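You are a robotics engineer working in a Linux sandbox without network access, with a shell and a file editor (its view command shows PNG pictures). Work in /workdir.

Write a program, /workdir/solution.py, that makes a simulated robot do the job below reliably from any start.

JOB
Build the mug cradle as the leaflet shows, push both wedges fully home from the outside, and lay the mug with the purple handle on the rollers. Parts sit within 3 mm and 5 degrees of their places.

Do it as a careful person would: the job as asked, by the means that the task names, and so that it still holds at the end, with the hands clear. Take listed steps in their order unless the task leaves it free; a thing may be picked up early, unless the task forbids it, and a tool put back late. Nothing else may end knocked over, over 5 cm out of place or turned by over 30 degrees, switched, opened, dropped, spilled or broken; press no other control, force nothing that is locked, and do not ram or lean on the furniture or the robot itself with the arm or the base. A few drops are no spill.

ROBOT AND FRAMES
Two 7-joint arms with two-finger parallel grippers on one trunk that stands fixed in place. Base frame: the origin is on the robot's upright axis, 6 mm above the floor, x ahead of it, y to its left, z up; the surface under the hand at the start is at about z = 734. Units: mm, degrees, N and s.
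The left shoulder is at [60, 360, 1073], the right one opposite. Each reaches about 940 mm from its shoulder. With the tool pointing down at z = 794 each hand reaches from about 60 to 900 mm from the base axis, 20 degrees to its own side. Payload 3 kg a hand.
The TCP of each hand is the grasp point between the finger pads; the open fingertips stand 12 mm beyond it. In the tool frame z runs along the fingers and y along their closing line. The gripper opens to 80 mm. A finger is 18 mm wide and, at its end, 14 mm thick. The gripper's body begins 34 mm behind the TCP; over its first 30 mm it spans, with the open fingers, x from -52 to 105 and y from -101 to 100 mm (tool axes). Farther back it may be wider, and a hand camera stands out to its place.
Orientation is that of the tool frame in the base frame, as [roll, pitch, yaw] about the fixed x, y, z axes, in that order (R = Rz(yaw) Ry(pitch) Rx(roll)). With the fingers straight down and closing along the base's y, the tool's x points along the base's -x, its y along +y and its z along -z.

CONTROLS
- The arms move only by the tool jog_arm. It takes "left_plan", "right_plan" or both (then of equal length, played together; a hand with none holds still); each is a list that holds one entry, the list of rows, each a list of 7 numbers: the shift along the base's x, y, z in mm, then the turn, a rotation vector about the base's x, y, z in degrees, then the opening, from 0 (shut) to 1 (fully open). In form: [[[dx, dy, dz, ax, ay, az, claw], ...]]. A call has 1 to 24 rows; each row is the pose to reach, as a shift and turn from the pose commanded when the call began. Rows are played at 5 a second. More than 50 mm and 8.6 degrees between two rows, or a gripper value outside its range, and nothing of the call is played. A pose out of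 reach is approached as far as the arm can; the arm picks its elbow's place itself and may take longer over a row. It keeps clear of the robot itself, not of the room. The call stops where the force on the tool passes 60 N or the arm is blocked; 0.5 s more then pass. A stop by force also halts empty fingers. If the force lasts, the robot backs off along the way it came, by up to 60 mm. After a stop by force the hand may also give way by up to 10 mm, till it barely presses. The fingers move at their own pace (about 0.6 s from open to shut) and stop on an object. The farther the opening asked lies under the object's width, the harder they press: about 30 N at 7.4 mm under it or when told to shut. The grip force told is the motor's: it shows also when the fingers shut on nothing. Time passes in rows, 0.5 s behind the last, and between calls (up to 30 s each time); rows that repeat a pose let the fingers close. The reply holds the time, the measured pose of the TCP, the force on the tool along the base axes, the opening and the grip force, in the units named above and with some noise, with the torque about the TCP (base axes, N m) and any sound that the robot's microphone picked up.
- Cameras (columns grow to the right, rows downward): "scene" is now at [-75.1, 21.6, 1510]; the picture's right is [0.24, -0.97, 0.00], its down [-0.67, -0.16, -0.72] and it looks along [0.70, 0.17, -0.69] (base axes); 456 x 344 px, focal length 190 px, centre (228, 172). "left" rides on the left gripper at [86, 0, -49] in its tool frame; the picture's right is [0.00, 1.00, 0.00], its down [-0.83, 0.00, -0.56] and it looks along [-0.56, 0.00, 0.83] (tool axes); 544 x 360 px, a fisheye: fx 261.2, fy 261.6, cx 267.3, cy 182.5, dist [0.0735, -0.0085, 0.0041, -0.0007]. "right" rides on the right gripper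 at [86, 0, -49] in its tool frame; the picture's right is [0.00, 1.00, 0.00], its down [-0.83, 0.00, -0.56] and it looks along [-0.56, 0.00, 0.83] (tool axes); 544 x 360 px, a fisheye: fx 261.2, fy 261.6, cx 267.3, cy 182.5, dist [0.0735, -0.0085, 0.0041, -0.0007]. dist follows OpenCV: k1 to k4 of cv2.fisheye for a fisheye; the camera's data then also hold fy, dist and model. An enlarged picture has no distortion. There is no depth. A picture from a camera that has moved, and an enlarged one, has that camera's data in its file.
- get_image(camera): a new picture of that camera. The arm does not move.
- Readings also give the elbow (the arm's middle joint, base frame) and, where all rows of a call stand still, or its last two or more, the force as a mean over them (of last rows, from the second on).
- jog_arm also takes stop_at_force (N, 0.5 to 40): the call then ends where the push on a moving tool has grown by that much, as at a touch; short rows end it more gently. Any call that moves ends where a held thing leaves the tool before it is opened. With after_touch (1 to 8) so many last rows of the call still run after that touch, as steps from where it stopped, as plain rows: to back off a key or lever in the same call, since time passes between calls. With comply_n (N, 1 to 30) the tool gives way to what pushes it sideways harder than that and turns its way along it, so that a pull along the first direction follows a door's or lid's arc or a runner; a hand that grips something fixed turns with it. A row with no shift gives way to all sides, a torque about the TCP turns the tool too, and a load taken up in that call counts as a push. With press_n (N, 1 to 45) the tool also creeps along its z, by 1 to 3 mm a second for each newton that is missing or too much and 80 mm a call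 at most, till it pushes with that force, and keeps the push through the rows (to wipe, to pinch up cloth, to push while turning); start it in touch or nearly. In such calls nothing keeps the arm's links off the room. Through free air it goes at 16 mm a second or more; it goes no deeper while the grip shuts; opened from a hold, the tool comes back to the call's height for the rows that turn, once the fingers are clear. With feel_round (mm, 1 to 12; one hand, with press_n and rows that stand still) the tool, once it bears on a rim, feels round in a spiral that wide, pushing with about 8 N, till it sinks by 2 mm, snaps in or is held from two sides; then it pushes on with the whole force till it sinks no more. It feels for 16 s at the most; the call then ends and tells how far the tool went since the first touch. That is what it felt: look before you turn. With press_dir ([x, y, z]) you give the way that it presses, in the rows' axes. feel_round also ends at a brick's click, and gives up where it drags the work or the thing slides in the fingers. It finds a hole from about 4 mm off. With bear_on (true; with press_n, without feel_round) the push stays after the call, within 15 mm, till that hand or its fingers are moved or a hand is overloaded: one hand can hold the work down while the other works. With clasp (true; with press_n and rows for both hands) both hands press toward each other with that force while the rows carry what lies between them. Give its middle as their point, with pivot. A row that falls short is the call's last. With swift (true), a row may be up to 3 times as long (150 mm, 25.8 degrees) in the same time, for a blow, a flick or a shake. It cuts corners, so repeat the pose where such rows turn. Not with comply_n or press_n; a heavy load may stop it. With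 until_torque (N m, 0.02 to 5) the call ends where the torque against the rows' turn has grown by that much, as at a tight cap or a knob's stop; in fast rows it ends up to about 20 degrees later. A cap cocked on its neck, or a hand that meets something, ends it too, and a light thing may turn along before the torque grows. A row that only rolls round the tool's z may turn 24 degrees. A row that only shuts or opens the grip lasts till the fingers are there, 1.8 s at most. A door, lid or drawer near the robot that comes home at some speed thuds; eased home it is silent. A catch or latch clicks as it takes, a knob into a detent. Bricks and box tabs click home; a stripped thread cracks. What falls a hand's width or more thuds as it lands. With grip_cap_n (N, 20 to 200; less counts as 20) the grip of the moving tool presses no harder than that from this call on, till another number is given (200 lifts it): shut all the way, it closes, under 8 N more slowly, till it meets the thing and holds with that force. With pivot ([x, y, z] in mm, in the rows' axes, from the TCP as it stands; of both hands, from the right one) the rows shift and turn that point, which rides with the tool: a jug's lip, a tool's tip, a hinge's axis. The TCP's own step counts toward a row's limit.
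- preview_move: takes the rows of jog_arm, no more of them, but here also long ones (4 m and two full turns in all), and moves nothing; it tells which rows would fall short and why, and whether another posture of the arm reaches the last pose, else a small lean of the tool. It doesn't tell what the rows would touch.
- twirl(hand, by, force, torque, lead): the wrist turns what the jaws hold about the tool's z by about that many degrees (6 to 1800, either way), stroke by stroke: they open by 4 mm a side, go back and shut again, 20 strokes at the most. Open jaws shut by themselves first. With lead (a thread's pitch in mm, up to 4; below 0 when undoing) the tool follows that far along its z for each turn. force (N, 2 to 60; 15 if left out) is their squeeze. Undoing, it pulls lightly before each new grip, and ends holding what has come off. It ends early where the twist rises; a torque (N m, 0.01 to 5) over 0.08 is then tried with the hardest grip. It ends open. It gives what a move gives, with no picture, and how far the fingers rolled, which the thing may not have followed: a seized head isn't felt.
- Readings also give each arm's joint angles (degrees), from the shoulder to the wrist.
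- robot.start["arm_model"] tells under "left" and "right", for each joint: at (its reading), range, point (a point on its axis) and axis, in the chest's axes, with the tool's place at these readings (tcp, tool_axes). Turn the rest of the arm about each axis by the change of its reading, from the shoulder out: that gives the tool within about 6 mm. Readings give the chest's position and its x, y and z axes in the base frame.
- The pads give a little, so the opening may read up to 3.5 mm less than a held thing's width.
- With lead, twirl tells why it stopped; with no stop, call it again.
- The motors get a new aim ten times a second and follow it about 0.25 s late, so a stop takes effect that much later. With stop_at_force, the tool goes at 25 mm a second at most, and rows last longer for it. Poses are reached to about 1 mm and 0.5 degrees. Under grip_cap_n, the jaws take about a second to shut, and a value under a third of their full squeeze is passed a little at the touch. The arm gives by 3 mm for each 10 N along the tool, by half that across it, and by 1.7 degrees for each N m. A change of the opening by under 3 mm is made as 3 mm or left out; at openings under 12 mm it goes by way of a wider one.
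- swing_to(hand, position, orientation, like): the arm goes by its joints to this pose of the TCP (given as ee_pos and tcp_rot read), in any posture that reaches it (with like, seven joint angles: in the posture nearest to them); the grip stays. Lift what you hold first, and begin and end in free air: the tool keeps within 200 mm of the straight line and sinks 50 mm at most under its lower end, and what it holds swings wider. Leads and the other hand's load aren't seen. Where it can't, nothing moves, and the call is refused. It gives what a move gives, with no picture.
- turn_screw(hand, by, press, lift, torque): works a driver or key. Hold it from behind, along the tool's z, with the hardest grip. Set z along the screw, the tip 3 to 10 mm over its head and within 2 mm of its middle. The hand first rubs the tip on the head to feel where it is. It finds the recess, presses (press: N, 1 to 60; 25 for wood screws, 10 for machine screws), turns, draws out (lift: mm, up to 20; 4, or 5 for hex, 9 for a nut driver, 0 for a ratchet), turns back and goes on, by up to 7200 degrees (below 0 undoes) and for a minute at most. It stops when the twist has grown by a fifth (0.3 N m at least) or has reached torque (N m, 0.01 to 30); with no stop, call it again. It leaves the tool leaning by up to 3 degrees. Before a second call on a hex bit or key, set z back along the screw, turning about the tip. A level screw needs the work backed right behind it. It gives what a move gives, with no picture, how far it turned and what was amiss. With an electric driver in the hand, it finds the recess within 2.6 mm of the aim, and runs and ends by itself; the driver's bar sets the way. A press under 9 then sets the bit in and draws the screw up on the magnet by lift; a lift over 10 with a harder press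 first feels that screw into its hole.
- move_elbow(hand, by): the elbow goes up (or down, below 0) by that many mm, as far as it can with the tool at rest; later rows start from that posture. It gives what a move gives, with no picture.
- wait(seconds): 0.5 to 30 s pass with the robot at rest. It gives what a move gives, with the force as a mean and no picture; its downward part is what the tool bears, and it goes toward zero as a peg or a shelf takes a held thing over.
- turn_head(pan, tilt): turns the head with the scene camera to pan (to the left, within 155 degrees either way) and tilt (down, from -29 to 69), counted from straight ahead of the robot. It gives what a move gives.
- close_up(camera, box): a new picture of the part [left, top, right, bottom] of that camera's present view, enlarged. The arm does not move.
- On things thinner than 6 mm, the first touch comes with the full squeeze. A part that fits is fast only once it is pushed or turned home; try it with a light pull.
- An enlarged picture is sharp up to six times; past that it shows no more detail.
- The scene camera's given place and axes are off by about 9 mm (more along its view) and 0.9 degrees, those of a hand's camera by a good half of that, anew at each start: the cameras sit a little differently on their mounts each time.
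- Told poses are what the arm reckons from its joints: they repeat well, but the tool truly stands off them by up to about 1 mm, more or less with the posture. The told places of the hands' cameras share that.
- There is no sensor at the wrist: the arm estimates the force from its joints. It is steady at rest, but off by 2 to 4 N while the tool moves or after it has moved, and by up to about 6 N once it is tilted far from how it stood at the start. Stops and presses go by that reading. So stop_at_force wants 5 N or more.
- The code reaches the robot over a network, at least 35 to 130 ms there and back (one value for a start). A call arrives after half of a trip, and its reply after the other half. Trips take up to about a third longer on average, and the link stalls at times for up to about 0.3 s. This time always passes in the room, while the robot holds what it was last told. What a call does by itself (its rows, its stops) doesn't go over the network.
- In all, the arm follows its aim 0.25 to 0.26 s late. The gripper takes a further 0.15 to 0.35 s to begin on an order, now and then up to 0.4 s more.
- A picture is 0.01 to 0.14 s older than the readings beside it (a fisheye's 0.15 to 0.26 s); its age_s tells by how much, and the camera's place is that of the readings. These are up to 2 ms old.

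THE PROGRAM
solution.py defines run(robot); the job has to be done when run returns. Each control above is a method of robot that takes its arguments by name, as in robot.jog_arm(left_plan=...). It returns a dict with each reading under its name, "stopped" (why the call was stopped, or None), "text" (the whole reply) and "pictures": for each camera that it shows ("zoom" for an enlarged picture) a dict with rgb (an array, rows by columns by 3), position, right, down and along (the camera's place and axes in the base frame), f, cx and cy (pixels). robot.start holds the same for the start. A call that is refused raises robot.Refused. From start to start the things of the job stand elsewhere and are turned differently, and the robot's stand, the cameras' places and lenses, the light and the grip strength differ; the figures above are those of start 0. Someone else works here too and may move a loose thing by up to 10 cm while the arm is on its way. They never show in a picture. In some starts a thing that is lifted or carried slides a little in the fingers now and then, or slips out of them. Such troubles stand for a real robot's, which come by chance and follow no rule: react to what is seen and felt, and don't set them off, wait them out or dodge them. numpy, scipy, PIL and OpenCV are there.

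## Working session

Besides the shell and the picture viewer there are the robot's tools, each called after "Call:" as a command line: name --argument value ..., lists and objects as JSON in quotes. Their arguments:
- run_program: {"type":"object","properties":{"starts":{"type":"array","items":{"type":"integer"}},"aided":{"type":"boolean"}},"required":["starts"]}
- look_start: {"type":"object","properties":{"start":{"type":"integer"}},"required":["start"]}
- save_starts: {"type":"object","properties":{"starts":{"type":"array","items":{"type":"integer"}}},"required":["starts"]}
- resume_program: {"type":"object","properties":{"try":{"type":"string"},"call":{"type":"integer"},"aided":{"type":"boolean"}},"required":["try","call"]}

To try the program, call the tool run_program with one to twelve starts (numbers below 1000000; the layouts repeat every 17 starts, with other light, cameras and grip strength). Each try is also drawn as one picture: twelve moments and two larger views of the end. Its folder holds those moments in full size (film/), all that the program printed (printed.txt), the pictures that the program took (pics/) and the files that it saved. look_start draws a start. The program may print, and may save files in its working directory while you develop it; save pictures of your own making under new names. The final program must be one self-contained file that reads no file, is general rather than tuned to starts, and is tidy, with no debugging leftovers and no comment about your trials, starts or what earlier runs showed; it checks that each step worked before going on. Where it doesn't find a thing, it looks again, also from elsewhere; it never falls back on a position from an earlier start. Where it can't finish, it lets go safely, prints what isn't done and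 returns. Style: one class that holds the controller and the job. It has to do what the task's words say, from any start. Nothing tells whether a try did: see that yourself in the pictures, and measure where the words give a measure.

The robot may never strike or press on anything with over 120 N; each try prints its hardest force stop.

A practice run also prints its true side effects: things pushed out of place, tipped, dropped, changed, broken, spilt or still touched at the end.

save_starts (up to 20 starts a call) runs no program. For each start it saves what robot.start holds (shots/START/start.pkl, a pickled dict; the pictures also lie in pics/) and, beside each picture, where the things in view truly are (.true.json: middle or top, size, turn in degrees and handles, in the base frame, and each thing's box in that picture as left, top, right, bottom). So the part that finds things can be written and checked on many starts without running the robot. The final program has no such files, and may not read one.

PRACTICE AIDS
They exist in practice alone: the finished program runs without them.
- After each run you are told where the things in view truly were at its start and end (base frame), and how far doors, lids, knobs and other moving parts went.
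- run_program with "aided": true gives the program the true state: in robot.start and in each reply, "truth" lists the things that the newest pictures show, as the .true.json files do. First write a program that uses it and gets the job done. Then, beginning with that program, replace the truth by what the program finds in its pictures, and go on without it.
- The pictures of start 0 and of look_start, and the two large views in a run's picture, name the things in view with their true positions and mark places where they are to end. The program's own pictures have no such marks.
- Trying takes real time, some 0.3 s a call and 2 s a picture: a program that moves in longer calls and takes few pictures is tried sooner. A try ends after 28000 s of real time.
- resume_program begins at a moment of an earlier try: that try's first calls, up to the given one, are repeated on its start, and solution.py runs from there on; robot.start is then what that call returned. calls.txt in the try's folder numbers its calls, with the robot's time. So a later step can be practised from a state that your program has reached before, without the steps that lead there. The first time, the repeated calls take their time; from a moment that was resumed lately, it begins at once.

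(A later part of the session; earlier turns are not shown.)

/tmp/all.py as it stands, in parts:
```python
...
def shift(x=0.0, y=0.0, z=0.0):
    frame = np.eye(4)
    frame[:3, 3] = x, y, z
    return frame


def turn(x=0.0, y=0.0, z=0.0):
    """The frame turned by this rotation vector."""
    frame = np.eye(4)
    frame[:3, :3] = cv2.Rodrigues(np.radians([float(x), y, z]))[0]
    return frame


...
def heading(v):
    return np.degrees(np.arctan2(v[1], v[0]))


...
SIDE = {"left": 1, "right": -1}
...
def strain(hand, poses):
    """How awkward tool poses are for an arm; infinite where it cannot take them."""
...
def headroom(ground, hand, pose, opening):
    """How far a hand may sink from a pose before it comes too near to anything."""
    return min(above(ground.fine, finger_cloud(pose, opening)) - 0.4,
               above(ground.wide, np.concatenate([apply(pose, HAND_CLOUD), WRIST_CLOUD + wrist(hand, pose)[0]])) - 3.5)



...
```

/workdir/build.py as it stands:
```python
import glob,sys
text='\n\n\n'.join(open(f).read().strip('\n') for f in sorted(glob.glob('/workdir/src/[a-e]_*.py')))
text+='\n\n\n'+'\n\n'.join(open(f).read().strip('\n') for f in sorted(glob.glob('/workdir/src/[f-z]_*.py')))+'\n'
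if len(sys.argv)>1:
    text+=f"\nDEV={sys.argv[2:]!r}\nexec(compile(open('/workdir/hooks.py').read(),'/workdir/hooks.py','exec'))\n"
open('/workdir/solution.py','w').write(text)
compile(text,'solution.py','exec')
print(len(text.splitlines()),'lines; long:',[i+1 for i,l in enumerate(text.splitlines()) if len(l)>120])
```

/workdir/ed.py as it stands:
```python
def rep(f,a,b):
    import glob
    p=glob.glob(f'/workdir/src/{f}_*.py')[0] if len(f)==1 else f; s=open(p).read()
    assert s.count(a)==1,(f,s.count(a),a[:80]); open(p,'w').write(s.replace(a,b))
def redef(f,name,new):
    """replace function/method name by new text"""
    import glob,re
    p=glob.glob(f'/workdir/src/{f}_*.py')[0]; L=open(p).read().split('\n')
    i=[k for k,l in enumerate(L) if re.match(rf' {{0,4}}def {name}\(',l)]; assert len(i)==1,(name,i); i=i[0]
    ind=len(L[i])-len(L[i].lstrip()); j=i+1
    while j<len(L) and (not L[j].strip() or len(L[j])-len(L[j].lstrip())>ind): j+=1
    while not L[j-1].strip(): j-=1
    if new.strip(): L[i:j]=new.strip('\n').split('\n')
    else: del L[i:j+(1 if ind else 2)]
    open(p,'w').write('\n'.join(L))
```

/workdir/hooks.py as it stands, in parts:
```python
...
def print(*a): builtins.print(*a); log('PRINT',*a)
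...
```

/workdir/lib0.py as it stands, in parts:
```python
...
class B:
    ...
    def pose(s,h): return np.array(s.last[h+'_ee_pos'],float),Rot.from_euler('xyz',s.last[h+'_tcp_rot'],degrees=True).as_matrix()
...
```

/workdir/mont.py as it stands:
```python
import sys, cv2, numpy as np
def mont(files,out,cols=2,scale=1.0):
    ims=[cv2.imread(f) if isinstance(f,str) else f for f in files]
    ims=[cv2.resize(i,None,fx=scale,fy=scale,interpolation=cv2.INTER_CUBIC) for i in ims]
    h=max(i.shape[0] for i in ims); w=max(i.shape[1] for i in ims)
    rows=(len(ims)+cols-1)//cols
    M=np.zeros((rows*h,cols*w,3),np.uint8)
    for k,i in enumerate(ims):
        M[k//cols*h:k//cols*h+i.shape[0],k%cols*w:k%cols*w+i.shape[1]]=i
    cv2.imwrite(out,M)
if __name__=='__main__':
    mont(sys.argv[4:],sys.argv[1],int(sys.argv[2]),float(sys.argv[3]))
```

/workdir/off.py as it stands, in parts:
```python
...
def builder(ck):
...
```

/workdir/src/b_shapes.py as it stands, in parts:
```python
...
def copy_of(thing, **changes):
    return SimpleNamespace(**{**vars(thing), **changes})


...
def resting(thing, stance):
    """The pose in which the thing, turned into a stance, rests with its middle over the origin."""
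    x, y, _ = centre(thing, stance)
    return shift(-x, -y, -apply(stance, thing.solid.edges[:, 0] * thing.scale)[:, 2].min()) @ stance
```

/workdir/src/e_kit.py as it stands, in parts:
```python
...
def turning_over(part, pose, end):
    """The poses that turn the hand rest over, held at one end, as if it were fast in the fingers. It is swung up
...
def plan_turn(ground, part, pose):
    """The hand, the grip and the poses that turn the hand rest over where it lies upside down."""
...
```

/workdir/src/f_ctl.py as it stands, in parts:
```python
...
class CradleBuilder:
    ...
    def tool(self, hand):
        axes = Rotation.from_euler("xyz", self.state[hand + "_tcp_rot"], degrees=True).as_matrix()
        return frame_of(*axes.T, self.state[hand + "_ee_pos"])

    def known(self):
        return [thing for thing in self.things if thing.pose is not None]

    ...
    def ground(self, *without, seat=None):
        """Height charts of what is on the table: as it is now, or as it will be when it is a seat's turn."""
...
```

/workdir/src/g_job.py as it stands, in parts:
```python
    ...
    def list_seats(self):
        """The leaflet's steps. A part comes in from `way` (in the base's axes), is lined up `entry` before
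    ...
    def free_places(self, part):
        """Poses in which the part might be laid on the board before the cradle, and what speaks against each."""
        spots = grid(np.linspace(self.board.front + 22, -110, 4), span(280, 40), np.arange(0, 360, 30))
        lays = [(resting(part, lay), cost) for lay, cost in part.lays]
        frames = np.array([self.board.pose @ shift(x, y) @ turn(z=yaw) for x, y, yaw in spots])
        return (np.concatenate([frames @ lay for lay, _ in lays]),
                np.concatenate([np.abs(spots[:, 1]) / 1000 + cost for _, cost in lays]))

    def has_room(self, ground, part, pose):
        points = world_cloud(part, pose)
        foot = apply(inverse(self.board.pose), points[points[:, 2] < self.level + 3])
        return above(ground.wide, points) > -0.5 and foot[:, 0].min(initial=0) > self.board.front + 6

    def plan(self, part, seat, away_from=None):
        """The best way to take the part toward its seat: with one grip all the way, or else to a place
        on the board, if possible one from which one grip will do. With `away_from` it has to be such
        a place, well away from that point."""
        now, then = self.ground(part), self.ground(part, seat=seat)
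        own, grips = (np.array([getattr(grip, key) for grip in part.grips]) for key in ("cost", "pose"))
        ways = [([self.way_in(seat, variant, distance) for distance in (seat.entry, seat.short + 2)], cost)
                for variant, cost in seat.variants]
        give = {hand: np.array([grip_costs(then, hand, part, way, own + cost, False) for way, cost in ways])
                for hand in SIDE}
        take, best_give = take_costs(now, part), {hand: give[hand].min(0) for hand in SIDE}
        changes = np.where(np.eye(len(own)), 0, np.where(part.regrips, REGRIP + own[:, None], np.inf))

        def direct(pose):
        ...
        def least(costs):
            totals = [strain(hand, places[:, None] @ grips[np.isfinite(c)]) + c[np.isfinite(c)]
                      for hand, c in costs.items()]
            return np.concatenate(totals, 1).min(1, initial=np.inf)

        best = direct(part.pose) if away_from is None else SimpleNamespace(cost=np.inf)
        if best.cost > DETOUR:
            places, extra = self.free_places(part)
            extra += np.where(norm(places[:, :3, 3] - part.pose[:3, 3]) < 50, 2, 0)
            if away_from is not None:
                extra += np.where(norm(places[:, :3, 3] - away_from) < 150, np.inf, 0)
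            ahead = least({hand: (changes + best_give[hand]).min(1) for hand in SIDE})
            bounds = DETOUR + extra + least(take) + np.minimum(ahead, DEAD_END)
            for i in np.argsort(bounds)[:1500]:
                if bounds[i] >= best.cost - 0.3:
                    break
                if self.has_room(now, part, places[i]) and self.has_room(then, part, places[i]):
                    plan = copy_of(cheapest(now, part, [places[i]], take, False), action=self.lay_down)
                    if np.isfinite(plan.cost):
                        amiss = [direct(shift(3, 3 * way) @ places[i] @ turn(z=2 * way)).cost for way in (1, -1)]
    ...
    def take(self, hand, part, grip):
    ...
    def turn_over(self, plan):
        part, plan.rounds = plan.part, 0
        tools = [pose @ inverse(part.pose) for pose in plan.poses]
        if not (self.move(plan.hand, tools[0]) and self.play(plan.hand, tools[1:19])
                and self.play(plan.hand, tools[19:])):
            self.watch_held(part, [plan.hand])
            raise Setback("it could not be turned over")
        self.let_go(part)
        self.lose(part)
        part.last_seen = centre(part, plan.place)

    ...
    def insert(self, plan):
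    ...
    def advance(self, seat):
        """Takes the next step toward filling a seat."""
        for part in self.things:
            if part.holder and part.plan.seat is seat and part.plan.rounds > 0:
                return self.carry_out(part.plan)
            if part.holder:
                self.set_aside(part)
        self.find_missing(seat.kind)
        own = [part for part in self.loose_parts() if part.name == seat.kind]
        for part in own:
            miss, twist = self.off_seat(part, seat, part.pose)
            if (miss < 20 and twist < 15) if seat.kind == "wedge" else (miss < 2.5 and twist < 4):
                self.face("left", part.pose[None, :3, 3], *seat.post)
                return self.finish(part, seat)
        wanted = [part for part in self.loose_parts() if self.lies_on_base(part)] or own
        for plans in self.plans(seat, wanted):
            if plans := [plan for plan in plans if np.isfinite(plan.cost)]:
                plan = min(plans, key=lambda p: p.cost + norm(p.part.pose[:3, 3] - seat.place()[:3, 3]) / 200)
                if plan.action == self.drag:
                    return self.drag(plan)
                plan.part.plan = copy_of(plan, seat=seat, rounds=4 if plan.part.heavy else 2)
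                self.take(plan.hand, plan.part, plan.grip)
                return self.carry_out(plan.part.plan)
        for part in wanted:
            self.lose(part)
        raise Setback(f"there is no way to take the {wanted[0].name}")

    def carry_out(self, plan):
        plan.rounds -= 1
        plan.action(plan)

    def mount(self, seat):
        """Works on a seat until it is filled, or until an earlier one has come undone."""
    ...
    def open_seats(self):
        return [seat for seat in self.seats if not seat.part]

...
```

```bash
cd /workdir && cat src/a_geom.py src/b_shapes.py; cat /tmp/d.py; cat hooks.py; cat off.py
```

```text
from contextlib import suppress
from itertools import product, takewhile
from types import SimpleNamespace

import cv2
import numpy as np
from scipy.spatial.transform import Rotation

TABLE_LEVEL = 734.0  # roughly; the true level is measured
WORK_AREA = (440, 1000), (-560, 620)  # limits in x and y of what the arms can work on
HOVER = 55.0  # how far from a part the hand takes its last look at it
SLACK_TO_TAKE, SLACK_TO_LEAVE = 14.0, 8.0  # how much wider than a part the fingers open
TIPPING_GAP = 2.5  # how far the mug is lifted while it is tipped over
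DRAGS = 35.0, 65.0  # how far a part that cannot be gripped is shifted at a time
DETOUR = 4.0  # what the planner charges for laying a part down on its way
DEAD_END = 20.0  # for a place from which it will have to be laid down once more
REGRIP = 3.0  # and for changing the grip on the handle of the lying mug

# ---------------------------------------------------------------- frames (mm, degrees)

X, Y, Z = np.eye(3)


def shift(x=0.0, y=0.0, z=0.0):
    frame = np.eye(4)
    frame[:3, 3] = x, y, z
    return frame


def turn(x=0.0, y=0.0, z=0.0):
    """The frame turned by this rotation vector."""
    frame = np.eye(4)
    frame[:3, :3] = cv2.Rodrigues(np.radians([float(x), y, z]))[0]
    return frame


def frame_of(x, y, z, origin=(0, 0, 0)):
    frame = np.eye(4)
    frame[:3] = np.column_stack([x, y, z, origin])
    return frame


def inverse(frame):
    return frame_of(*frame[:3, :3], -frame[:3, 3] @ frame[:3, :3])


def apply(frame, points):
    return np.asarray(points, float) @ frame[:3, :3].T + frame[:3, 3]


def turn_of(frame):
    return Rotation.from_matrix(frame[:3, :3]).as_rotvec(degrees=True)


def offset(a, b):
    """Shift and turn that lead from frame a to frame b, in the axes of a."""
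    step = inverse(a) @ b
    return np.r_[step[:3, 3], turn_of(step)]


def is_near(a, b):
    return norm(offset(a, b)[:3]) < 3 and norm(offset(a, b)[3:]) < 1.5


def displaced(frame, step):
    return frame @ shift(*step[:3]) @ turn(*step[3:6])


def norm(v):
    return np.linalg.norm(v, axis=-1)


def unit(v):
    return v / (norm(v)[..., None] + 1e-12)


def heading(v):
    return np.degrees(np.arctan2(v[1], v[0]))


def angle(a, b):
    return np.degrees(np.arccos(np.clip(unit(a) @ unit(b), -1, 1)))


def grid(*axes):
    return np.stack(np.meshgrid(*axes, indexing="ij"), -1).reshape(-1, len(axes)).astype(float)


def span(half, step):
    """Evenly spaced numbers from -half to half, zero among them."""
    return np.linspace(-half, half, 2 * int(np.ceil(half / step)) + 1)


# ---------------------------------------------------------------- shapes

WOOD, RED, GREEN, PURPLE, BLACK, WHITE = range(6)


def loft(rings, hole=False):
    """Edges (with the normals of their two faces) and triangles of a skin over rings."""
    rings = np.array(rings, float)
    ends = [unit(np.cross(r, np.roll(r, -1, 0)).sum(0)) for r in (rings[0], rings[-1])]
    a, b = rings[:-1], rings[1:]
    a2, b2, rings2 = (np.roll(r, -1, 1) for r in (a, b, rings))
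    sides = unit(np.cross(b2 - a, b - a2))
    caps = [np.broadcast_to(n, rings[:1].shape) for n in (-ends[0], ends[1])]
    hubs = [np.broadcast_to(r.mean(0), rings[:1].shape) for r in (rings[0], rings[-1])]
    triangles = np.concatenate([np.stack(t, 2).reshape(-1, 3, 3) for t in (
        (a, a2, b2), (a, b2, b), (hubs[0], rings2[:1], rings[:1]), (hubs[1], rings[-1:], rings2[-1:]))])
    outward = np.sign(np.linalg.det(triangles).sum())
    sides = sides * outward * (-1 if hole else 1)
    strips = np.concatenate([caps[0] * outward, sides, caps[1] * outward])
    facing = np.concatenate([sides, sides, strips[:1], strips[-1:]]).reshape(-1, 3)
    spanned = np.cross(triangles[:, 1] - triangles[:, 0], triangles[:, 2] - triangles[:, 0])
    edges = np.concatenate([np.stack(e, 2).reshape(-1, 4, 3) for e in (
        (rings, rings2, strips[:-1], strips[1:]), (a, b, sides, np.roll(sides, 1, 1)))])
    count = np.sign((spanned * facing).sum(1)) * outward * (-1 if hole else 1)
    return SimpleNamespace(edges=edges, colours=np.full(len(edges), WOOD), triangles=triangles, facing=facing,
                           count=count)


def painted(shape, colours):
    shape.colours[:] = colours
    return shape


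def joined(*shapes):
    return SimpleNamespace(**{key: np.concatenate([vars(s)[key] for s in shapes]) for key in vars(shapes[0])})


def placed(shape, frame):
    edges = np.concatenate([apply(frame, shape.edges[:, :2]), shape.edges[:, 2:] @ frame[:3, :3].T], 1)
    return copy_of(shape, edges=edges, triangles=apply(frame, shape.triangles), facing=shape.facing @ frame[:3, :3].T)


def slab(outline, low, high, hole=False):
    """An outline in x and y, drawn out along z."""
    return loft([[(x, y, z) for x, y in outline] for z in (low, high)], hole)


def plate(outline, low, high, hole=False):
    """An outline in x and z, drawn out along y."""
    return loft([[(x, y, z) for x, z in outline] for y in (low, high)], hole)


def rectangle(x0, x1, y0, y1):
    return [(x0, y0), (x1, y0), (x1, y1), (x0, y1)]


def circle(corners):
    angles = np.linspace(0, 2 * np.pi, corners, endpoint=False)
    return np.c_[np.cos(angles), np.sin(angles)]


def box(x0, x1, y0, y1, z0, z1):
    return slab(rectangle(x0, x1, y0, y1), z0, z1)


def cloud(shape, spacing):
    """Points all over a shape's skin, about `spacing` apart."""
    points = [np.linspace(a, b, int(norm(b - a) / spacing) + 2) for a, b in shape.edges[:, :2]]
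    for corners in shape.triangles:
        steps = np.linspace(0, 1, int(1.5 * norm(corners - np.roll(corners, 1, 0)).max() / spacing) + 2)
        shares = grid(steps, steps)
        points.append(corners[0] + shares[shares.sum(1) <= 1] @ (corners[1:] - corners[0]))
    points = np.concatenate(points)
    return points[np.unique(np.round(points / spacing), axis=0, return_index=True)[1]]


# The kit at its nominal size; the size of the kit at hand is measured as one common scale.
# Base: origin in the middle of its top, x toward the back.  Cheek: origin in the middle of its tab,
# level with its shoulders, the post toward -x.  Roller: along x.  Hand rest: origin under its middle,
# long side along y.  Wedge: origin under the front of its head, tip toward x.  Mug: handle toward x.
BOARD_THICK, BASE_HALF, BASE_HEIGHT, SLOT_X, SLOT_Y = 12.0, (80.5, 102.5), 19.2, 12.2, 62.6
CHEEK_HALF, TAB_HALF, TAB_DEPTH, POST_X, POST_TOP, LEDGE = 4.35, 43.9, 13.9, -69.35, 107.0, 79.55
NOTCH_X, NOTCH_FLOOR, CHEEK_BACK, EYELET_Z = 27.35, 13.0, 28.8, 93.6
ROLLER_RADIUS, ROLLER_HALF, AXLE_RADIUS, AXLE_HALF = 11.7, 55.2, 3.9, 74.0
REST_THICK, REST_HALF, REST_HINGE, TONGUE, WEDGE_HEAD = 8.7, 109.25, 90.0, 8.05, 13.5
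MUG_RADIUS, MUG_HEIGHT = 40.1, 94.2
HANDLE_PATH = [(44, 17.4), (50, 16.1), (56, 15.5), (61.4, 16.5), (66.5, 19.3), (72, 24.8), (76, 32), (77.5, 40),
               (77.2, 48), (75.3, 57.5), (71.9, 66.2), (68.9, 71.2), (65.1, 75.2), (59, 78.9), (52, 80.1), (45, 78.8)]


def base_shape():
    slots = [slab(rectangle(SLOT_X - 44.45, SLOT_X + 44.45, y - 4.75, y + 4.75), -BASE_HEIGHT, 0, hole=True)
             for y in (SLOT_Y, -SLOT_Y)]
    deep, wide = BASE_HALF
    return joined(box(-deep, deep, -wide, wide, -BASE_HEIGHT, 0), *slots)


def cheek_shape():
    def mirrored(middle, half):
        return [(middle + x, z) for x, z in half] + [(middle - x, z) for x, z in half[::-1]]
    notch = [(6.75, CHEEK_BACK), (4.55, 23.6), (4.55, NOTCH_FLOOR)]
    post = [(14.6, LEDGE), (10.7, LEDGE), (10.7, 104.2), (8.25, POST_TOP)]
    tab = [(-TAB_HALF, 0), (-TAB_HALF, 2 - TAB_DEPTH), (1.5 - TAB_HALF, -TAB_DEPTH)]
    profile = [(POST_X - 14.6, 0), *mirrored(0, tab), (54.5, 0), (54.5, CHEEK_BACK), *mirrored(NOTCH_X, notch),
               *mirrored(-NOTCH_X, notch), (POST_X + 18.5, CHEEK_BACK), (POST_X + 14.6, CHEEK_BACK + 4),
               *mirrored(POST_X, post)]
    eyelet = rectangle(POST_X - 4.8, POST_X + 4.8, EYELET_Z - 4.9, EYELET_Z + 4.9)
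    return joined(plate(profile, -CHEEK_HALF, CHEEK_HALF), plate(eyelet, -CHEEK_HALF, CHEEK_HALF, hole=True))


def rod_shape(radius, half):
    return painted(loft([np.c_[np.full(32, x), circle(32) * radius] for x in (-half, half)]), BLACK)


def rest_shape():
    holes = [slab(rectangle(-11.4, 11.4, y - 5.15, y + 5.15), 0, REST_THICK, hole=True) for y in (SLOT_Y, -SLOT_Y)]
    return joined(box(-20.5, 20.5, -REST_HALF, REST_HALF, 0, REST_THICK), *holes,
                  painted(box(-18.2, 18.2, -38.8, 38.8, REST_THICK, 13.9), GREEN))


def wedge_shape():
    return painted(plate([(-13.5, 0), (22.6, 0), (23.4, 1.5), (23.4, 6.35), (20.5, TONGUE), (0, TONGUE), (0, 20.2),
                          (-13.5, 20.2)], -TONGUE / 2, TONGUE / 2), RED)


def mug_shape():
    r, h = MUG_RADIUS, MUG_HEIGHT
    profile = [(r - 5.5, 0), (r - 1.7, 1.7), (r, 5.5), (r, h - 2.2), (r - 0.65, h - 0.65), (r - 2, h),
               (r - 3.1, h - 0.65), (r - 3.75, h - 2.2), (r - 3.75, 14), (r - 5.5, 9.5), (r - 10, 8)]
    body = loft([np.c_[circle(36) * radius, np.full(36, z)] for radius, z in profile])
    path, section = np.array(HANDLE_PATH), circle(12) * [4.2, 6.5]
    handle = loft([np.c_[x + section[:, 0] * dz, section[:, 1], z - section[:, 0] * dx]
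                   for (x, z), (dx, dz) in zip(path, unit(np.gradient(path, axis=0)))])
    on_lip = body.edges[:, :2, 2].min(1) > h - 3
    return joined(painted(body, np.where(on_lip, PURPLE, WHITE)), painted(handle, PURPLE))


def finger_shape(side):
    """A finger in the tool's axes, from its gripping face."""
    return loft([[(x, side * y, z) for x, y in rectangle(-half, half, 0, thick)]
                 for z, half, thick in ((12, 8.75, 14), (-6, 8.75, 15), (-20, 10.5, 24), (-34, 10.5, 26))])


def hand_shape():
    """The gripper's body, its camera, the box opposite and the flange."""
    return joined(box(-20, 20, -101, 101, -105, -34), box(75, 107, -13, 13, -77, -45),
                  box(20, 90, -8, 8, -110, -77), box(-52, -20, -16, 16, -82, -45), slab(circle(12) * 46, -260, -100))


def pad_shape(side):
    """The outline of a finger's pad as its hand's camera sees it, from the pad's gripping face."""
    lines = np.array([[(8.75, 9.9, -5), (8.75, 9.98, 7.5)], [(8.75, 1.5, 9.5), (8.75, 9, 9.5)],
                      [(-8.75, 1.5, -5.93), (-8.75, 8, -6.09)], [(-7, 8.95, -6), (6, 8.85, -6)],
                      [(-8.75, 0.56, -5.5), (-8.75, 0.45, 0)]]) * [1, side, 1]
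    pad = box(-7, 7, 2 * side, 7 * side, -4, 6)
    pad.edges, pad.colours = np.array([[*line, X, -X] for line in lines]), np.full(len(lines), BLACK)
    return pad


def make_thing(name, shape, scale=1.0, solid=None, **traits):
    """A thing with what it takes to search for it; its pose is None as long as it is not found.
    `shape` is what the cameras look for, `solid` what the hands keep clear of."""
    corners = shape.edges[:, 0]
    middle = (corners.min(0) + corners.max(0)) / 2
    radius = norm(corners - middle).max()
    return copy_of(SimpleNamespace(
        name=name, shape=shape, solid=solid or shape, cloud=cloud(solid or shape, radius / 9), scale=scale,
        middle=middle, radius=radius, pose=None, anchor=None, holder=None, seat=None, leeway=np.full(6, 10.0),
        stances=[turn()], yaws=np.arange(0, 360, 6), spins=[0], colour=WOOD, colour_height=15, spread=45,
        grain=3.0, least_score=0.6, heavy=False, regrips=[[False]], last_seen=None, drawn_to=[]), **traits)


def copy_of(thing, **changes):
    return SimpleNamespace(**{**vars(thing), **changes})


def world_cloud(thing, pose):
    return apply(pose, thing.cloud * thing.scale)


def centre(thing, pose):
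    return apply(pose, thing.middle * thing.scale)


def resting(thing, stance):
    """The pose in which the thing, turned into a stance, rests with its middle over the origin."""
    x, y, _ = centre(thing, stance)
    return shift(-x, -y, -apply(stance, thing.solid.edges[:, 0] * thing.scale)[:, 2].min()) @ stance


import sys; sys.path.insert(0,'/workdir')
from off import *
for ck,at,yaw in (('034_start201/ck271.pkl',(636,29),7),('034_start210/ck256.pkl',(692,104),3),('034_start210/ck256.pkl',(668,90),-23),('034_start210/ck256.pkl',(640,-200),80)):
    me=builder(ck); m=[t for t in me.things if t.name=='hand rest'][0]; seat=me.open_seats()[0]
    m.pose=shift(*at,me.level)@resting(m,turn(z=yaw)@turn(y=180)); t0=time.time()
    p=me.plan(m,seat); print(p.cost,np.isfinite(p.cost) and (p.hand,p.index,p.action.__name__,p.place[:3,3],(m.pose@p.grip.pose)[:3,2]),time.time()-t0)
    if hasattr(p,'poses'):
        for P in p.poses[::5]: T=P@p.grip.pose; print('  ',T[:3,3],T[:3,2],strain(p.hand,T),round(headroom(me.ground(m),p.hand,T,41),1),round(world_cloud(m,P)[:,2].min()-me.level,1))
import pickle,time,os,sys,traceback,builtins
sys.path.insert(0,'/workdir')
from mont import mont
np.set_printoptions(precision=1,suppress=True,linewidth=200)
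LOG=open('log.txt','w',buffering=1); DEPTH=[0]; ME=[None]; T0=time.time()
def log(*a):
    m=ME[0]; builtins.print(f"{m.robot.n:4d} {m.state.get('clock',0):6.1f} {time.time()-T0:5.0f} "+' '*DEPTH[0],*a,file=LOG)
def print(*a): builtins.print(*a); log('PRINT',*a)
class SafePickler(pickle.Pickler):
    def reducer_override(s,o):
        if type(o).__name__ in('function','method') and '<' in getattr(o,'__qualname__',''): return type(None),()
        return NotImplemented
def dump(o,f):
    try: SafePickler(f).dump(o); f.close()
    except Exception as e: log('dump failed',e)
class Counting:
    def __init__(s,r): s.r=r; s.n=0; s.start=r.start; s.Refused=r.Refused; s.truth={}
    def __getattr__(s,k):
        def f(**kw):
            s.n+=1; r=getattr(s.r,k)(**kw)
            if r.get('truth'): s.truth=r['truth']
            extra={a:b for a,b in r.items() if not a.startswith(('stops so','left_','right_','chest','head','clock','text','truth','pictures')) and 'joints allow' not in a and b is not None}
            if extra and k not in('close_up','get_image'): log('   !',str({a:str(b)[:60] for a,b in extra.items() if a!='stopped'}))
            return r
        return f
def brief(a):
    if isinstance(a,np.ndarray) and a.shape==(4,4): return f"<{a[:3,3]} x{heading(a[:3,0]):.0f} z{np.round(a[:3,2],2).tolist()}>"
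    if isinstance(a,np.ndarray): return str(a) if a.size<7 else f'arr{a.shape}'
    if isinstance(a,SimpleNamespace):
        if hasattr(a,'index'): return f"plan({a.hand},{a.index},cost {a.cost:.1f},place {brief(a.place)})"
        return getattr(a,'name','ns')
    if isinstance(a,(list,tuple)): return '['+','.join(brief(b) for b in a[:3])+']' if len(a)<4 else f'list{len(a)}'
    if isinstance(a,(float,np.floating)): return f'{a:.1f}'
    return str(a)
def traced(name):
    f=getattr(CradleBuilder,name)
    def g(self,*a,**k):
        log(name,*map(brief,a)); DEPTH[0]+=1; t=time.process_time()
        try:
            r=f(self,*a,**k)
            if r is not None or time.process_time()-t>3: log('->',name,brief(r),f'cpu {time.process_time()-t:.1f}')
            return r
        finally: DEPTH[0]-=1
    setattr(CradleBuilder,name,g)
for n in vars(CradleBuilder).copy():
    if n not in '__init__ __module__ __dict__ __weakref__ __doc__ __firstlineno__ __static_attributes__ tool known ground play move picture zoom settled way_in grip_costs free_places has_room cheapest load pose_of fly take_costs can_take plans cradle open_seats nearest_place place_of held loose_parts lies_on_base'.split(): traced(n)
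_play=CradleBuilder.play
DROPS={}; GONE=[0.]
def play(self,hand,poses,**k):
    part=self.load(hand)
    if not part: GONE[0]*=bool(self.load(OTHER[hand]))
    elif part.name in DROPS and self.jaws[hand]==0:
        if GONE[0]==0: DROPS[part.name][0]-=1
        way=GONE[0]+1e-3+np.cumsum(norm(np.diff([p[:3,3] for p in [self.aim[hand],*poses]],axis=0))); GONE[0]=way[-1]
        if DROPS[part.name][0]<=0 and way[-1]>DROPS[part.name][1]:
            n=int(np.searchsorted(way,DROPS.pop(part.name)[1])); poses=[*poses,poses[-1],poses[-1]][:n+3][:24]; b=self.aim[hand]
            log('   ! TEST DROP',part.name,brief(poses[n]@part.pose))
            self.state=self.robot.jog_arm(**{hand+'_plan':[[np.r_[p[:3,3]-b[:3,3],turn_of(p@inverse(b)),(i>=n)*(part.grip.width+6)/80].tolist() for i,p in enumerate(poses)]]})
            self.aim[hand]=poses[-1]; poses=[poses[-1]]*3
    r=_play(self,hand,poses,**k); log('  play',hand,len(poses),np.round(self.tool(hand)[:3,3]-poses[-1][:3,3],2).tolist(),np.round(turn_of(self.tool(hand)@inverse(poses[-1])),2).tolist(),'F',self.state[hand+'_ft_force'],'open',self.state[hand+'_opening'],'j',np.int32(self.state[hand+'_joint angles'][:3])); return r
CradleBuilder.play=play
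def draw(v,things,others=(),k=1):
    im=cv2.resize(v.rgb.clip(0,255).astype(np.uint8)[:,:,::-1],None,fx=k,fy=k,interpolation=cv2.INTER_CUBIC)
    for t in things:
        m=match_edges(v,t,[*things,*others],.5)
        if not m: continue
        g,tr,w=misfit(m)
        for p,gg,tt in zip((project(v,w)+.5)*k-.5,g,tr):
            cv2.circle(im,tuple(np.int32(np.round(p*16))),18,(0,255,0) if abs(gg)<max(1.3,.45/m.grain) and tt>.02 else (255,0,255),-1,cv2.LINE_AA,4)
    return im[::-1,::-1].copy()
def versus(t,v=None):
    pose=place_in(v,t) if v else t.pose
    P=apply(pose,t.solid.edges[:,0]*t.scale); L=t.solid.edges[:,0]; c=apply(pose,(L.min(0)+L.max(0))/2*t.scale)
    T=[u for u in ME[0].robot.truth or [] if t.name in u['name'] and not(t.name=='roller' and 'rest' in u['name'])]
    s=f"{t.name} {brief(pose)} sup {getattr(t,'support',0):.2f}/{getattr(t,'evidence',0)}"
    if T:
        u=min(T,key=lambda u:norm(c-u['centre'])); s+=f" |err {c-u['centre']} yaw {u['yaw']} tilt {u['tilt']}"
    return s
_fit=fit
def fit(views,things,others=(),reaches=(5,3,1.5,.8,.5),**k):
    before=[t.pose for t in things]; _fit(views,things,others,reaches,**k)
    who=sys._getframe(1).f_code.co_name
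    if who=='fitted' or who=='survey': return
    if reaches[-1]==.5 or who=='calibrate':
        for t,b in zip(things,before):
            if t.name!='pad': log(' fit',who,versus(t,views[0]),'d',offset(b,t.pose),f'k {t.scale:.3f}' if k else '')
        if reaches[-1]==.5:
            os.makedirs('ov',exist_ok=True); vs=[v for v in views if v.screens][:6]
            mont([draw(v,things,others) for v in vs],f"ov/{ME[0].robot.n:04d}_{who}_{things[0].name.replace(' ','')}.jpg",min(3,len(vs)))
_fh=CradleBuilder.fit_held
def fit_held(self,views,part):
    b=part.pose
    try: _fh(self,views,part)
    except Setback: log(' held FAILED',part.name,len(views)); raise
    log(' held',len(views),versus(part,views[0]).split('|')[-1],'d',offset(b,part.pose),'from grip',offset(inverse(part.grip.pose),part.pose))
CradleBuilder.fit_held=fit_held
_search=search
def slim(v): return copy_of(v,rgb=np.uint8(v.rgb.round().clip(0,255)),contrast=None,charts={},explained=np.zeros((0,2)),camera=copy_of(v.camera,whole_view=None))
def search(views,thing,spot,ground,others):
    t=time.process_time(); b=_search(views,thing,spot,ground,others); log(' search',f'{b.score:.2f}',versus(b),f'cpu {time.process_time()-t:.0f}')
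    os.makedirs('ov',exist_ok=True); n=f"ov/{ME[0].robot.n:04d}_search_{thing.name.replace(' ','')}"
    mont([draw(v,[b],others) for v in views],n+'.jpg',3)
    dump(dict(views=[slim(v) for v in views],name=thing.name,k=thing.scale,spot=spot,level=ME[0].level,truth=ME[0].robot.truth,others=[copy_of(o,seat=None,grips=None,grip=None,plan=None) for o in others]),open(n+'.pkl','wb'))
    return b
_mount=CradleBuilder.mount
def mount(self,seat):
    keep=[(t,t.seat,getattr(t,'plan',None)) for t in self.things]
    for t in self.things: t.seat=t.seat and t.seat.name; t.plan=None
    dump({k:v for k,v in vars(self).items() if k not in('robot','seats','overviews','state','take_stock','list_seats')},open(f'ck{self.robot.n}.pkl','wb'))
    for t,s,p in keep: t.seat=s; t.plan=p
    return _mount(self,seat)
CradleBuilder.mount=mount
def run(robot):
    robot=Counting(robot)
    if os.path.exists('/workdir/drops.txt'):
        rng=np.random.default_rng(int(np.sum(robot.start['pictures']['left']['rgb'])) if 'left' in robot.start.get('pictures',{}) else 0)
        for name,(n,lo,hi) in eval(open('/workdir/drops.txt').read()).items(): DROPS[name]=[rng.choice(n),rng.uniform(lo,hi)]
    if DEV:
        me=ME[0]=CradleBuilder.__new__(CradleBuilder); vars(me).update(pickle.load(open('/workdir/runs/'+DEV[0],'rb')),robot=robot,state=robot.start,overviews=[])
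        robot.n=int(DEV[0].split('ck')[-1][:-4]); me.state=robot.wait(seconds=.5)
        seats=me.list_seats()
        makers={'cheek':make_cheek,'roller':make_roller,'hand rest':make_rest,'wedge':make_wedge,'mug':make_mug}
        for t in me.things:
            t.anchor=t.last_seen=None
            if t.name in makers: vars(t).update({k:v for k,v in vars(makers[t.name](t.scale)).items() if k not in('pose','seat','holder')})
            for s in seats:
                if s.name==t.seat: t.seat=s; s.part=t
        me.take_stock=lambda:None; me.list_seats=lambda:seats
    else: me=ME[0]=CradleBuilder(robot)
    try: me.build()
    except Exception as e: log(traceback.format_exc()); builtins.print('CRASH',repr(e)); raise RuntimeError('see log') from None
    T=robot.get_image(camera='scene').get('truth'); log('TRUTH',T)
    builtins.print('clock',me.state['clock'],'calls',robot.n,'real',round(time.time()-T0))
from dev import *
def builder(ck):
    me=CradleBuilder.__new__(CradleBuilder); vars(me).update(pickle.load(open('/workdir/runs/'+ck,'rb')),overviews=[])
    me.seats=seats=me.list_seats()
    makers={'cheek':make_cheek,'roller':make_roller,'hand rest':make_rest,'wedge':make_wedge,'mug':make_mug}
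    for t in me.things:
        if t.name in makers: vars(t).update({k:v for k,v in vars(makers[t.name](t.scale)).items() if k not in('pose','seat','holder')})
        for s in seats:
            if s.name==t.seat: t.seat=s; s.part=t
    return me
def last(run): return run+'/'+sorted((os.path.basename(f) for f in glob.glob(f'/workdir/runs/{run}/ck*.pkl')),key=lambda f:int(f[2:-4]))[-1]
```

```bash
cd /workdir && cat > /tmp/d2.py <<'E'
import sys; sys.path.insert(0,'/workdir')
from off import *
for ck,at,yaw in (('034_start201/ck271.pkl',(636,29),7),):
    me=builder(ck); m=[t for t in me.things if t.name=='hand rest'][0]; seat=me.open_seats()[0]
    m.pose=shift(*at,me.level)@resting(m,turn(z=yaw)@turn(y=180)); g=me.ground(m)
    print([(t.name,t.pose[:3,3]) for t in me.known()])
    for i,gr in enumerate(m.grips):
        if gr.end:
            ps=[m.pose,*turning_over(m,m.pose,gr.end)[3::4]]
            for hand in SIDE:
                print(i,gr.end,hand,(ps[0]@gr.pose)[:3,2],np.array([strain(hand,P@gr.pose) for P in ps]),np.array([headroom(g,hand,P@gr.pose,55) for P in ps]))
E
python3 /tmp/d2.py
```

```text
[('base', array([745.92,  29.35, 766.62])), ('board', array([746.29,  29.02, 747.54])), ('leaflet', array([746.29,  29.02, 747.54])), ('slotted block', array([776.34, 228.94, 747.64])), ('cheek', array([758.8 ,  91.77, 766.86])), ('cheek', array([758.83, -32.92, 766.88])), ('mug', array([750.14, 427.92, 747.62])), ('hand rest', array([636.  ,  29.  , 761.37])), ('roller', array([786.45,  29.59, 783.98])), ('roller', array([731.84,  29.44, 784.06])), ('wedge', array([765.  , 155.26, 747.6 ])), ('wedge', array([ 671.79, -254.42,  747.57]))]
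140 1 left [ 0.08 -0.64 -0.77] [1.85  inf  inf  inf  inf  inf  inf  inf  inf  inf] [-16.97  65.99  60.03  90.55  95.18  94.02  47.36  -6.09  47.78  -9.47]
140 1 right [ 0.08 -0.64 -0.77] [ inf 0.44 0.02 0.23 0.84 1.89 1.91 1.13 0.56 0.2 ] [-16.97  65.99  60.03  90.55  95.18  94.02  47.36  -6.09  47.78  -9.47]
141 1 left [ 0.08 -0.64 -0.77] [0.92 0.24 0.02 0.22 0.81 1.81  inf  inf  inf 0.42] [-20.72  65.99  60.03  90.55  95.18  94.02  47.36  -6.09  47.78  -9.31]
141 1 right [ 0.08 -0.64 -0.77] [ inf  inf  inf  inf  inf  inf 2.81 2.06 1.53 1.28] [-20.72  65.99  60.03  90.55  95.18  94.02  47.36  -6.09  47.78  -9.31]
142 1 left [ 0.09 -0.7  -0.71] [ 2. inf inf inf inf inf inf inf inf inf] [-16.97  65.79  61.98  93.63  97.62 116.05  51.51  -5.56  48.58  -9.2 ]
142 1 right [ 0.09 -0.7  -0.71] [ inf 1.18 0.03 0.14 0.65 1.59 1.62 0.9  0.41 0.13] [-16.97  65.79  61.98  93.63  97.62 116.05  51.51  -5.56  48.58  -9.2 ]
143 1 left [ 0.09 -0.7  -0.71] [1.15 0.36 0.04 0.13 0.63 1.52  inf  inf 2.24 0.05] [-30.39  65.79  61.98  93.63  97.62 116.05  51.51  -5.56  48.58  -9.35]
143 1 right [ 0.09 -0.7  -0.71] [ inf  inf  inf  inf  inf  inf  inf 1.89 1.44  inf] [-30.39  65.79  61.98  93.63  97.62 116.05  51.51  -5.56  48.58  -9.35]
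144 -1 left [-0.08  0.64 -0.77] [inf inf inf inf inf inf inf inf inf inf] [-20.72   9.2   49.12  71.18  82.12  75.9   47.37 100.66  52.18   6.43]
144 -1 right [-0.08  0.64 -0.77] [0.95 0.28 0.05 0.24 0.84 1.83  inf  inf  inf 0.89] [-20.72   9.2   49.12  71.18  82.12  75.9   47.37 100.66  52.18   6.43]
145 -1 left [-0.08  0.64 -0.77] [ inf 0.2  0.   0.21 0.82 1.86 1.89 1.09 0.52 0.16] [-17.04   9.2   49.12  71.18  82.12  75.9   47.37  87.24  52.18   6.43]
145 -1 right [-0.08  0.64 -0.77] [1.75  inf  inf  inf  inf  inf  inf  inf  inf  inf] [-17.04   9.2   49.12  71.18  82.12  75.9   47.37  87.24  52.18   6.43]
146 -1 left [-0.09  0.7  -0.71] [inf inf inf inf inf inf inf inf inf inf] [-30.4   65.72  61.97  72.59  83.47  75.32  51.51 101.19  52.3    7.43]
146 -1 right [-0.09  0.7  -0.71] [1.18 0.4  0.07 0.16 0.65 1.54  inf  inf 5.28 0.22] [-30.4   65.72  61.97  72.59  83.47  75.32  51.51 101.19  52.3    7.43]
147 -1 left [-0.09  0.7  -0.71] [ inf 0.81 0.02 0.12 0.62 1.56 1.59 0.87 0.37 0.09] [-17.04  65.72  61.97  72.59  83.47  75.32  51.51  97.45  52.3    7.43]
147 -1 right [-0.09  0.7  -0.71] [1.92  inf  inf  inf  inf  inf  inf  inf  inf  inf] [-17.04  65.72  61.97  72.59  83.47  75.32  51.51  97.45  52.3    7.43]
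```

```bash
cd /workdir && cat > /tmp/d2.py <<'E'
import sys; sys.path.insert(0,'/workdir')
from off import *
for ck in ('034_start201/ck271.pkl','034_start210/ck256.pkl'):
    me=builder(ck); m=[t for t in me.things if t.name=='hand rest'][0]; seat=me.open_seats()[0]
    g=me.ground(m); places,extra=me.free_places(m); t0=time.time(); n=0; ok=[]
    for P in places:
        if P[2,2]<0 and me.has_room(g,m,P):
            n+=1; p=plan_turn(g,m,P)
            if np.isfinite(p.cost): ok.append((round(p.cost,1),p.hand,p.index,np.int32(P[:2,3]).tolist(),round(heading(P[:3,0]))))
    print(me.base.pose[:3,3],n,len(ok),time.time()-t0); print(sorted(ok)[:400:8])
E
python3 /tmp/d2.py
```

```text
[745.92  29.35 766.62] 354 88 2.5585978031158447
[(np.float64(2.6), 'left', np.int64(140), [570, 29], 0), (np.float64(2.7), 'left', np.int64(140), [592, 109], -30), (np.float64(2.7), 'left', np.int64(145), [570, 229], 150), (np.float64(2.7), 'right', np.int64(140), [570, -90], -150), (np.float64(2.7), 'right', np.int64(140), [614, -130], -150), (np.float64(2.7), 'right', np.int64(145), [570, -10], 30), (np.float64(2.7), 'right', np.int64(145), [614, -50], 30), (np.float64(2.8), 'right', np.int64(145), [592, -250], 30), (np.float64(2.9), 'left', np.int64(145), [592, 149], 120), (np.float64(2.9), 'right', np.int64(140), [614, -90], -120), (np.float64(3.0), 'right', np.int64(140), [636, -170], -120)]
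[804.04  69.01 761.67] 134 38 0.950791597366333
[(np.float64(2.7), 'left', np.int64(140), [627, 106], -29), (np.float64(2.7), 'right', np.int64(140), [650, 27], -149), (np.float64(2.7), 'right', np.int64(145), [650, 27], 31), (np.float64(2.8), 'right', np.int64(145), [631, -213], 31), (np.float64(3.2), 'right', np.int64(142), [652, -172], -119)]
```

```bash
cd /workdir && sed -i 's/(636,29),7/(615,29),7/; s/(692,104),3/(680,104),3/' /tmp/d.py && sed -i 's/p.poses\[::5\]/p.poses[::9]/' /tmp/d.py && python3 /tmp/d.py; grep -n "hand rest" runs/034_start201/log.txt | grep search | head -3;  grep -n "hand rest" runs/034_start210/log.txt | grep search | head -3
```

```text
24.054306996365593 ('left', np.int64(85), 'lay_down', array([570.3 ,  69.08, 761.34]), array([ 0.,  0., -1.])) 0.17047882080078125
27.459256773098698 ('left', np.int64(125), 'lay_down', array([628.12,  66.78, 756.13]), array([ 0.,  0., -1.])) 0.12770605087280273
24.0563922346796 ('right', np.int64(84), 'lay_down', array([628.55,  26.79, 756.16]), array([ 0., -0., -1.])) 0.1536567211151123
24.264296987950114 ('right', np.int64(85), 'lay_down', array([628.12,  66.78, 756.13]), array([ 0.,  0., -1.])) 0.18474459648132324
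148:  46   74.5    79        search 0.80 hand rest <[610.3  29.2 747.3] x2 z[-0.01, -0.0, 1.0]> sup 0.91/514 |err [-0.7 -0.8  0.2] yaw -88.0 tilt 0 cpu 3
1261: 298  493.8   557         search 0.48 hand rest <[686.   23.2 750.3] x-0 z[0.04, -0.07, 1.0]> sup 0.48/54 |err [48.2 -6.3 -1.8] yaw -83.0 tilt 171 cpu 11
1343: 308  520.0   588         search 0.59 hand rest <[687.1  23.1 750.6] x0 z[0.03, -0.08, 1.0]> sup 0.64/76 |err [49.2 -6.4 -1.5] yaw -83.0 tilt 171 cpu 11
148:  45   75.2    79        search 0.78 hand rest <[668.4  67.8 742.6] x3 z[-0.02, -0.0, 1.0]> sup 0.88/517 |err [1.2 0.8 0.5] yaw -87.0 tilt 0 cpu 2
1067: 275  403.9   432         search 0.44 hand rest <[679.5 134.8 741.6] x3 z[-0.01, -0.0, 1.0]> sup 0.55/242 |err [  2.4 -19.3  -0.5] yaw -87.0 tilt 0 cpu 13
1101: 285  430.6   448         search 0.80 hand rest <[677.9 154.6 741.9] x3 z[-0.01, -0.0, 1.0]> sup 0.89/410 |err [ 0.9  0.6 -0.2] yaw -87.0 tilt 0 cpu 2
```

```bash
cd /workdir && python3 - <<'E'
from ed import *
rep('g','''            ahead = least({hand: (changes + best_give[hand]).min(1) for hand in SIDE})''','''            ahead = least({hand: np.where(ends, own, (changes + best_give[hand]).min(1)) for hand in SIDE})''')
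rep('g','''        own, grips = (np.array([getattr(grip, key) for grip in part.grips]) for key in ("cost", "pose"))''','''        own, grips, ends = (np.array([getattr(grip, key) for grip in part.grips]) for key in ("cost", "pose", "end"))''')
rep('g','''    def carry_out(self, plan):
        plan.rounds -= 1
        plan.action(plan)

''','')
rep('g','''                return self.carry_out(part.plan)
''','''                part.plan.rounds -= 1
                return part.plan.action(part.plan)
''')
rep('g','''                plan.part.plan = copy_of(plan, seat=seat, rounds=4 if plan.part.heavy else 2)
                self.take(plan.hand, plan.part, plan.grip)
                return self.carry_out(plan.part.plan)''','''                plan.part.plan = copy_of(plan, seat=seat, retries=3 if plan.part.heavy else 1)
                self.take(plan.hand, plan.part, plan.grip)
                return plan.action(plan.part.plan)''')
rep('g','part.plan.rounds > 0','part.plan.retries > 0')
rep('g','part.plan.rounds -= 1','part.plan.retries -= 1')
rep('g','part, plan.rounds = plan.part, 0','part, plan.retries = plan.part, 0')
E
python3 /tmp/d.py; python3 lint.py; ls runs/034_start201/*.pkl runs/034_start210/*.pkl; grep -n "TEST DROP" runs/034_start201/log.txt runs/034_start210/log.txt; grep -n "PRINT" runs/034_start201/log.txt runs/034_start210/log.txt
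```

```text
6.723860195971921 ('left', np.int64(85), 'lay_down', array([570.28, -10.92, 761.39]), array([ 0.,  0., -1.])) 0.1989603042602539
10.1797963289757 ('left', np.int64(125), 'lay_down', array([650.55,  27.02, 756.2 ]), array([ 0.,  0., -1.])) 0.14881539344787598
6.856983955341825 ('right', np.int64(84), 'lay_down', array([650.55,  27.02, 756.2 ]), array([ 0., -0., -1.])) 0.26418256759643555
7.019603005801767 ('right', np.int64(85), 'lay_down', array([627.7 , 106.78, 756.11]), array([ 0.,  0., -1.])) 0.22980117797851562
UNDEF side top
UNDEF a top
unused: ['__init__']
runs/034_start201/ck138.pkl
runs/034_start201/ck166.pkl
runs/034_start201/ck242.pkl
runs/034_start201/ck271.pkl
runs/034_start201/ck70.pkl
runs/034_start210/ck124.pkl
runs/034_start210/ck224.pkl
runs/034_start210/ck256.pkl
runs/034_start210/ck69.pkl
runs/034_start210/ck96.pkl
runs/034_start201/log.txt:418:  94  192.0   209         ! TEST DROP cheek <[777.9 198.7 795.2] x0 z[-0.0, 0.0, 1.0]>
runs/034_start201/log.txt:709: 178  309.7   367             ! TEST DROP roller <[775.2 -71.1 836.2] x35 z[-0.06, 0.02, 1.0]>
runs/034_start201/log.txt:1142: 283  467.6   519             ! TEST DROP hand rest <[650.   29.  901.2] x1 z[-0.0, -0.0, 1.0]>
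runs/034_start210/log.txt:424: 115  166.7   185            ! TEST DROP cheek <[815.2 130.6 778. ] x1 z[-0.0, 0.0, 1.0]>
runs/034_start210/log.txt:573: 155  233.0   251         ! TEST DROP roller <[829.  -89.1 788.3] x1 z[0.01, 0.0, 1.0]>
runs/034_start210/log.txt:1129: 293  443.1   458             ! TEST DROP hand rest <[719.8 102.8 897.2] x2 z[-0.0, 0.0, 1.0]>
runs/034_start201/log.txt:431:  99  197.5   217    PRINT right cheek: the cheek has slipped out of the fingers
runs/034_start201/log.txt:711: 180  313.3   370    PRINT rear roller: the roller has slipped out of the fingers
runs/034_start201/log.txt:1144: 285  470.9   521    PRINT hand rest: the hand rest has slipped out of the fingers
runs/034_start201/log.txt:1584: 334  591.9   669    PRINT hand rest: the hand rest is nowhere to be seen
runs/034_start201/log.txt:2042: 384  725.8   820    PRINT hand rest: the hand rest is nowhere to be seen
runs/034_start201/log.txt:2503: 437  868.2   970    PRINT hand rest: the hand rest is nowhere to be seen
runs/034_start201/log.txt:2651: 467  947.0  1041    PRINT hand rest: there is no way to take the hand rest
runs/034_start201/log.txt:2959: 515 1051.4  1162    PRINT hand rest: the hand rest is nowhere to be seen
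runs/034_start201/log.txt:2960: 515 1051.4  1162   PRINT the hand rest could not be put in place
runs/034_start201/log.txt:2966: 518 1070.3  1171   PRINT Not done: hand rest, right wedge, left wedge, mug
runs/034_start210/log.txt:493: 135  195.2   216    PRINT rear roller: the roller has slipped out of the fingers
runs/034_start210/log.txt:575: 157  236.2   253    PRINT rear roller: the roller has slipped out of the fingers
runs/034_start210/log.txt:951: 262  382.8   395    PRINT hand rest: the hand rest is no longer where it was
runs/034_start210/log.txt:1131: 295  446.4   460    PRINT hand rest: the hand rest has slipped out of the fingers
runs/034_start210/log.txt:1663: 360  593.8   640    PRINT hand rest: the hand rest is nowhere to be seen
runs/034_start210/log.txt:2371: 464  851.9   910    PRINT hand rest: there is no way to take the hand rest
runs/034_start210/log.txt:2606: 492  920.9   985    PRINT hand rest: there is no way to take the hand rest
runs/034_start210/log.txt:3180: 558 1083.0  1184    PRINT hand rest: the hand rest is nowhere to be seen
runs/034_start210/log.txt:3306: 570 1112.2  1217    PRINT hand rest: there is no way to take the hand rest
runs/034_start210/log.txt:3879: 642 1290.5  1410    PRINT hand rest: the hand rest is nowhere to be seen
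runs/034_start210/log.txt:4462: 694 1440.7  1578    PRINT hand rest: there is no way to take the hand rest
runs/034_start210/log.txt:4463: 694 1440.7  1578   PRINT the hand rest could not be put in place
runs/034_start210/log.txt:4469: 698 1463.9  1587   PRINT Not done: hand rest, right wedge, left wedge, mug
```

```bash
cd /workdir && python3 - <<'E'
from ed import *
rep('/workdir/hooks.py','''        seats=me.list_seats()
''','''        seats=me.list_seats(); me.aim={h:me.tool(h) for h in SIDE}
''')
E
mv drops.txt drops.off; python3 build.py dev 034_start210/ck256.pkl
```

```text
1793 lines; long: []
```

Call:
resume_program --try "034_start210" --call 295 --aided true

```text
start 210: the program ran to its end; ended at 828 s after 236 calls; force stops 0; side effects: none; picture: runs/035_start210/film.png
truly, at the start (base frame, mm): cradle cheek middle [818.0, 291.0, 805.0], turned -89.0 degrees; rubber roller middle [827.0, -88.0, 758.0], turned 1.0 degrees; locking wedge middle [629.0, 216.0, 752.0], turned 77.0 degrees; cradle cheek middle [818.0, 234.0, 805.0], turned -89.0 degrees; rubber roller middle [827.0, -143.0, 758.0], turned 1.0 degrees; locking wedge middle [663.0, -112.0, 752.0], turned -63.0 degrees; hand rest middle [667.0, 67.0, 749.0], turned -87.0 degrees; blank mug with a purple handle middle [679.0, 381.0, 788.0], turned -57.0 degrees; roller rest middle [827.0, -115.0, 745.0], turned -89.0 degrees; cradle parts board middle [768.0, 68.0, 736.0], turned -89.0 degrees; cradle base middle [804.0, 68.0, 751.0], turned -89.0 degrees
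truly, at the end (base frame, mm): cradle cheek middle [801.0, 130.0, 807.0], turned -89.0 degrees; rubber roller middle [843.0, 70.0, 778.0], turned 91.0 degrees; locking wedge middle [747.0, 129.0, 859.0], turned 91.0 degrees; cradle cheek middle [802.0, 7.0, 807.0], turned -89.0 degrees; rubber roller middle [789.0, 68.0, 778.0], turned 91.0 degrees; locking wedge middle [748.0, 6.0, 859.0], turned -90.0 degrees; hand rest middle [747.0, 68.0, 847.0], turned 91.0 degrees; blank mug with a purple handle middle [666.0, 350.0, 788.0], turned -29.0 degrees
hand rest: the hand rest is no longer where it was
mug: there is no room to lay the mug down
mug: there is no room to lay the mug down
mug: there is no room to lay the mug down
mug: there is no room to lay the mug down
the mug could not be put in place
Not done: mug
clock 828.3 calls 492 real 647
```

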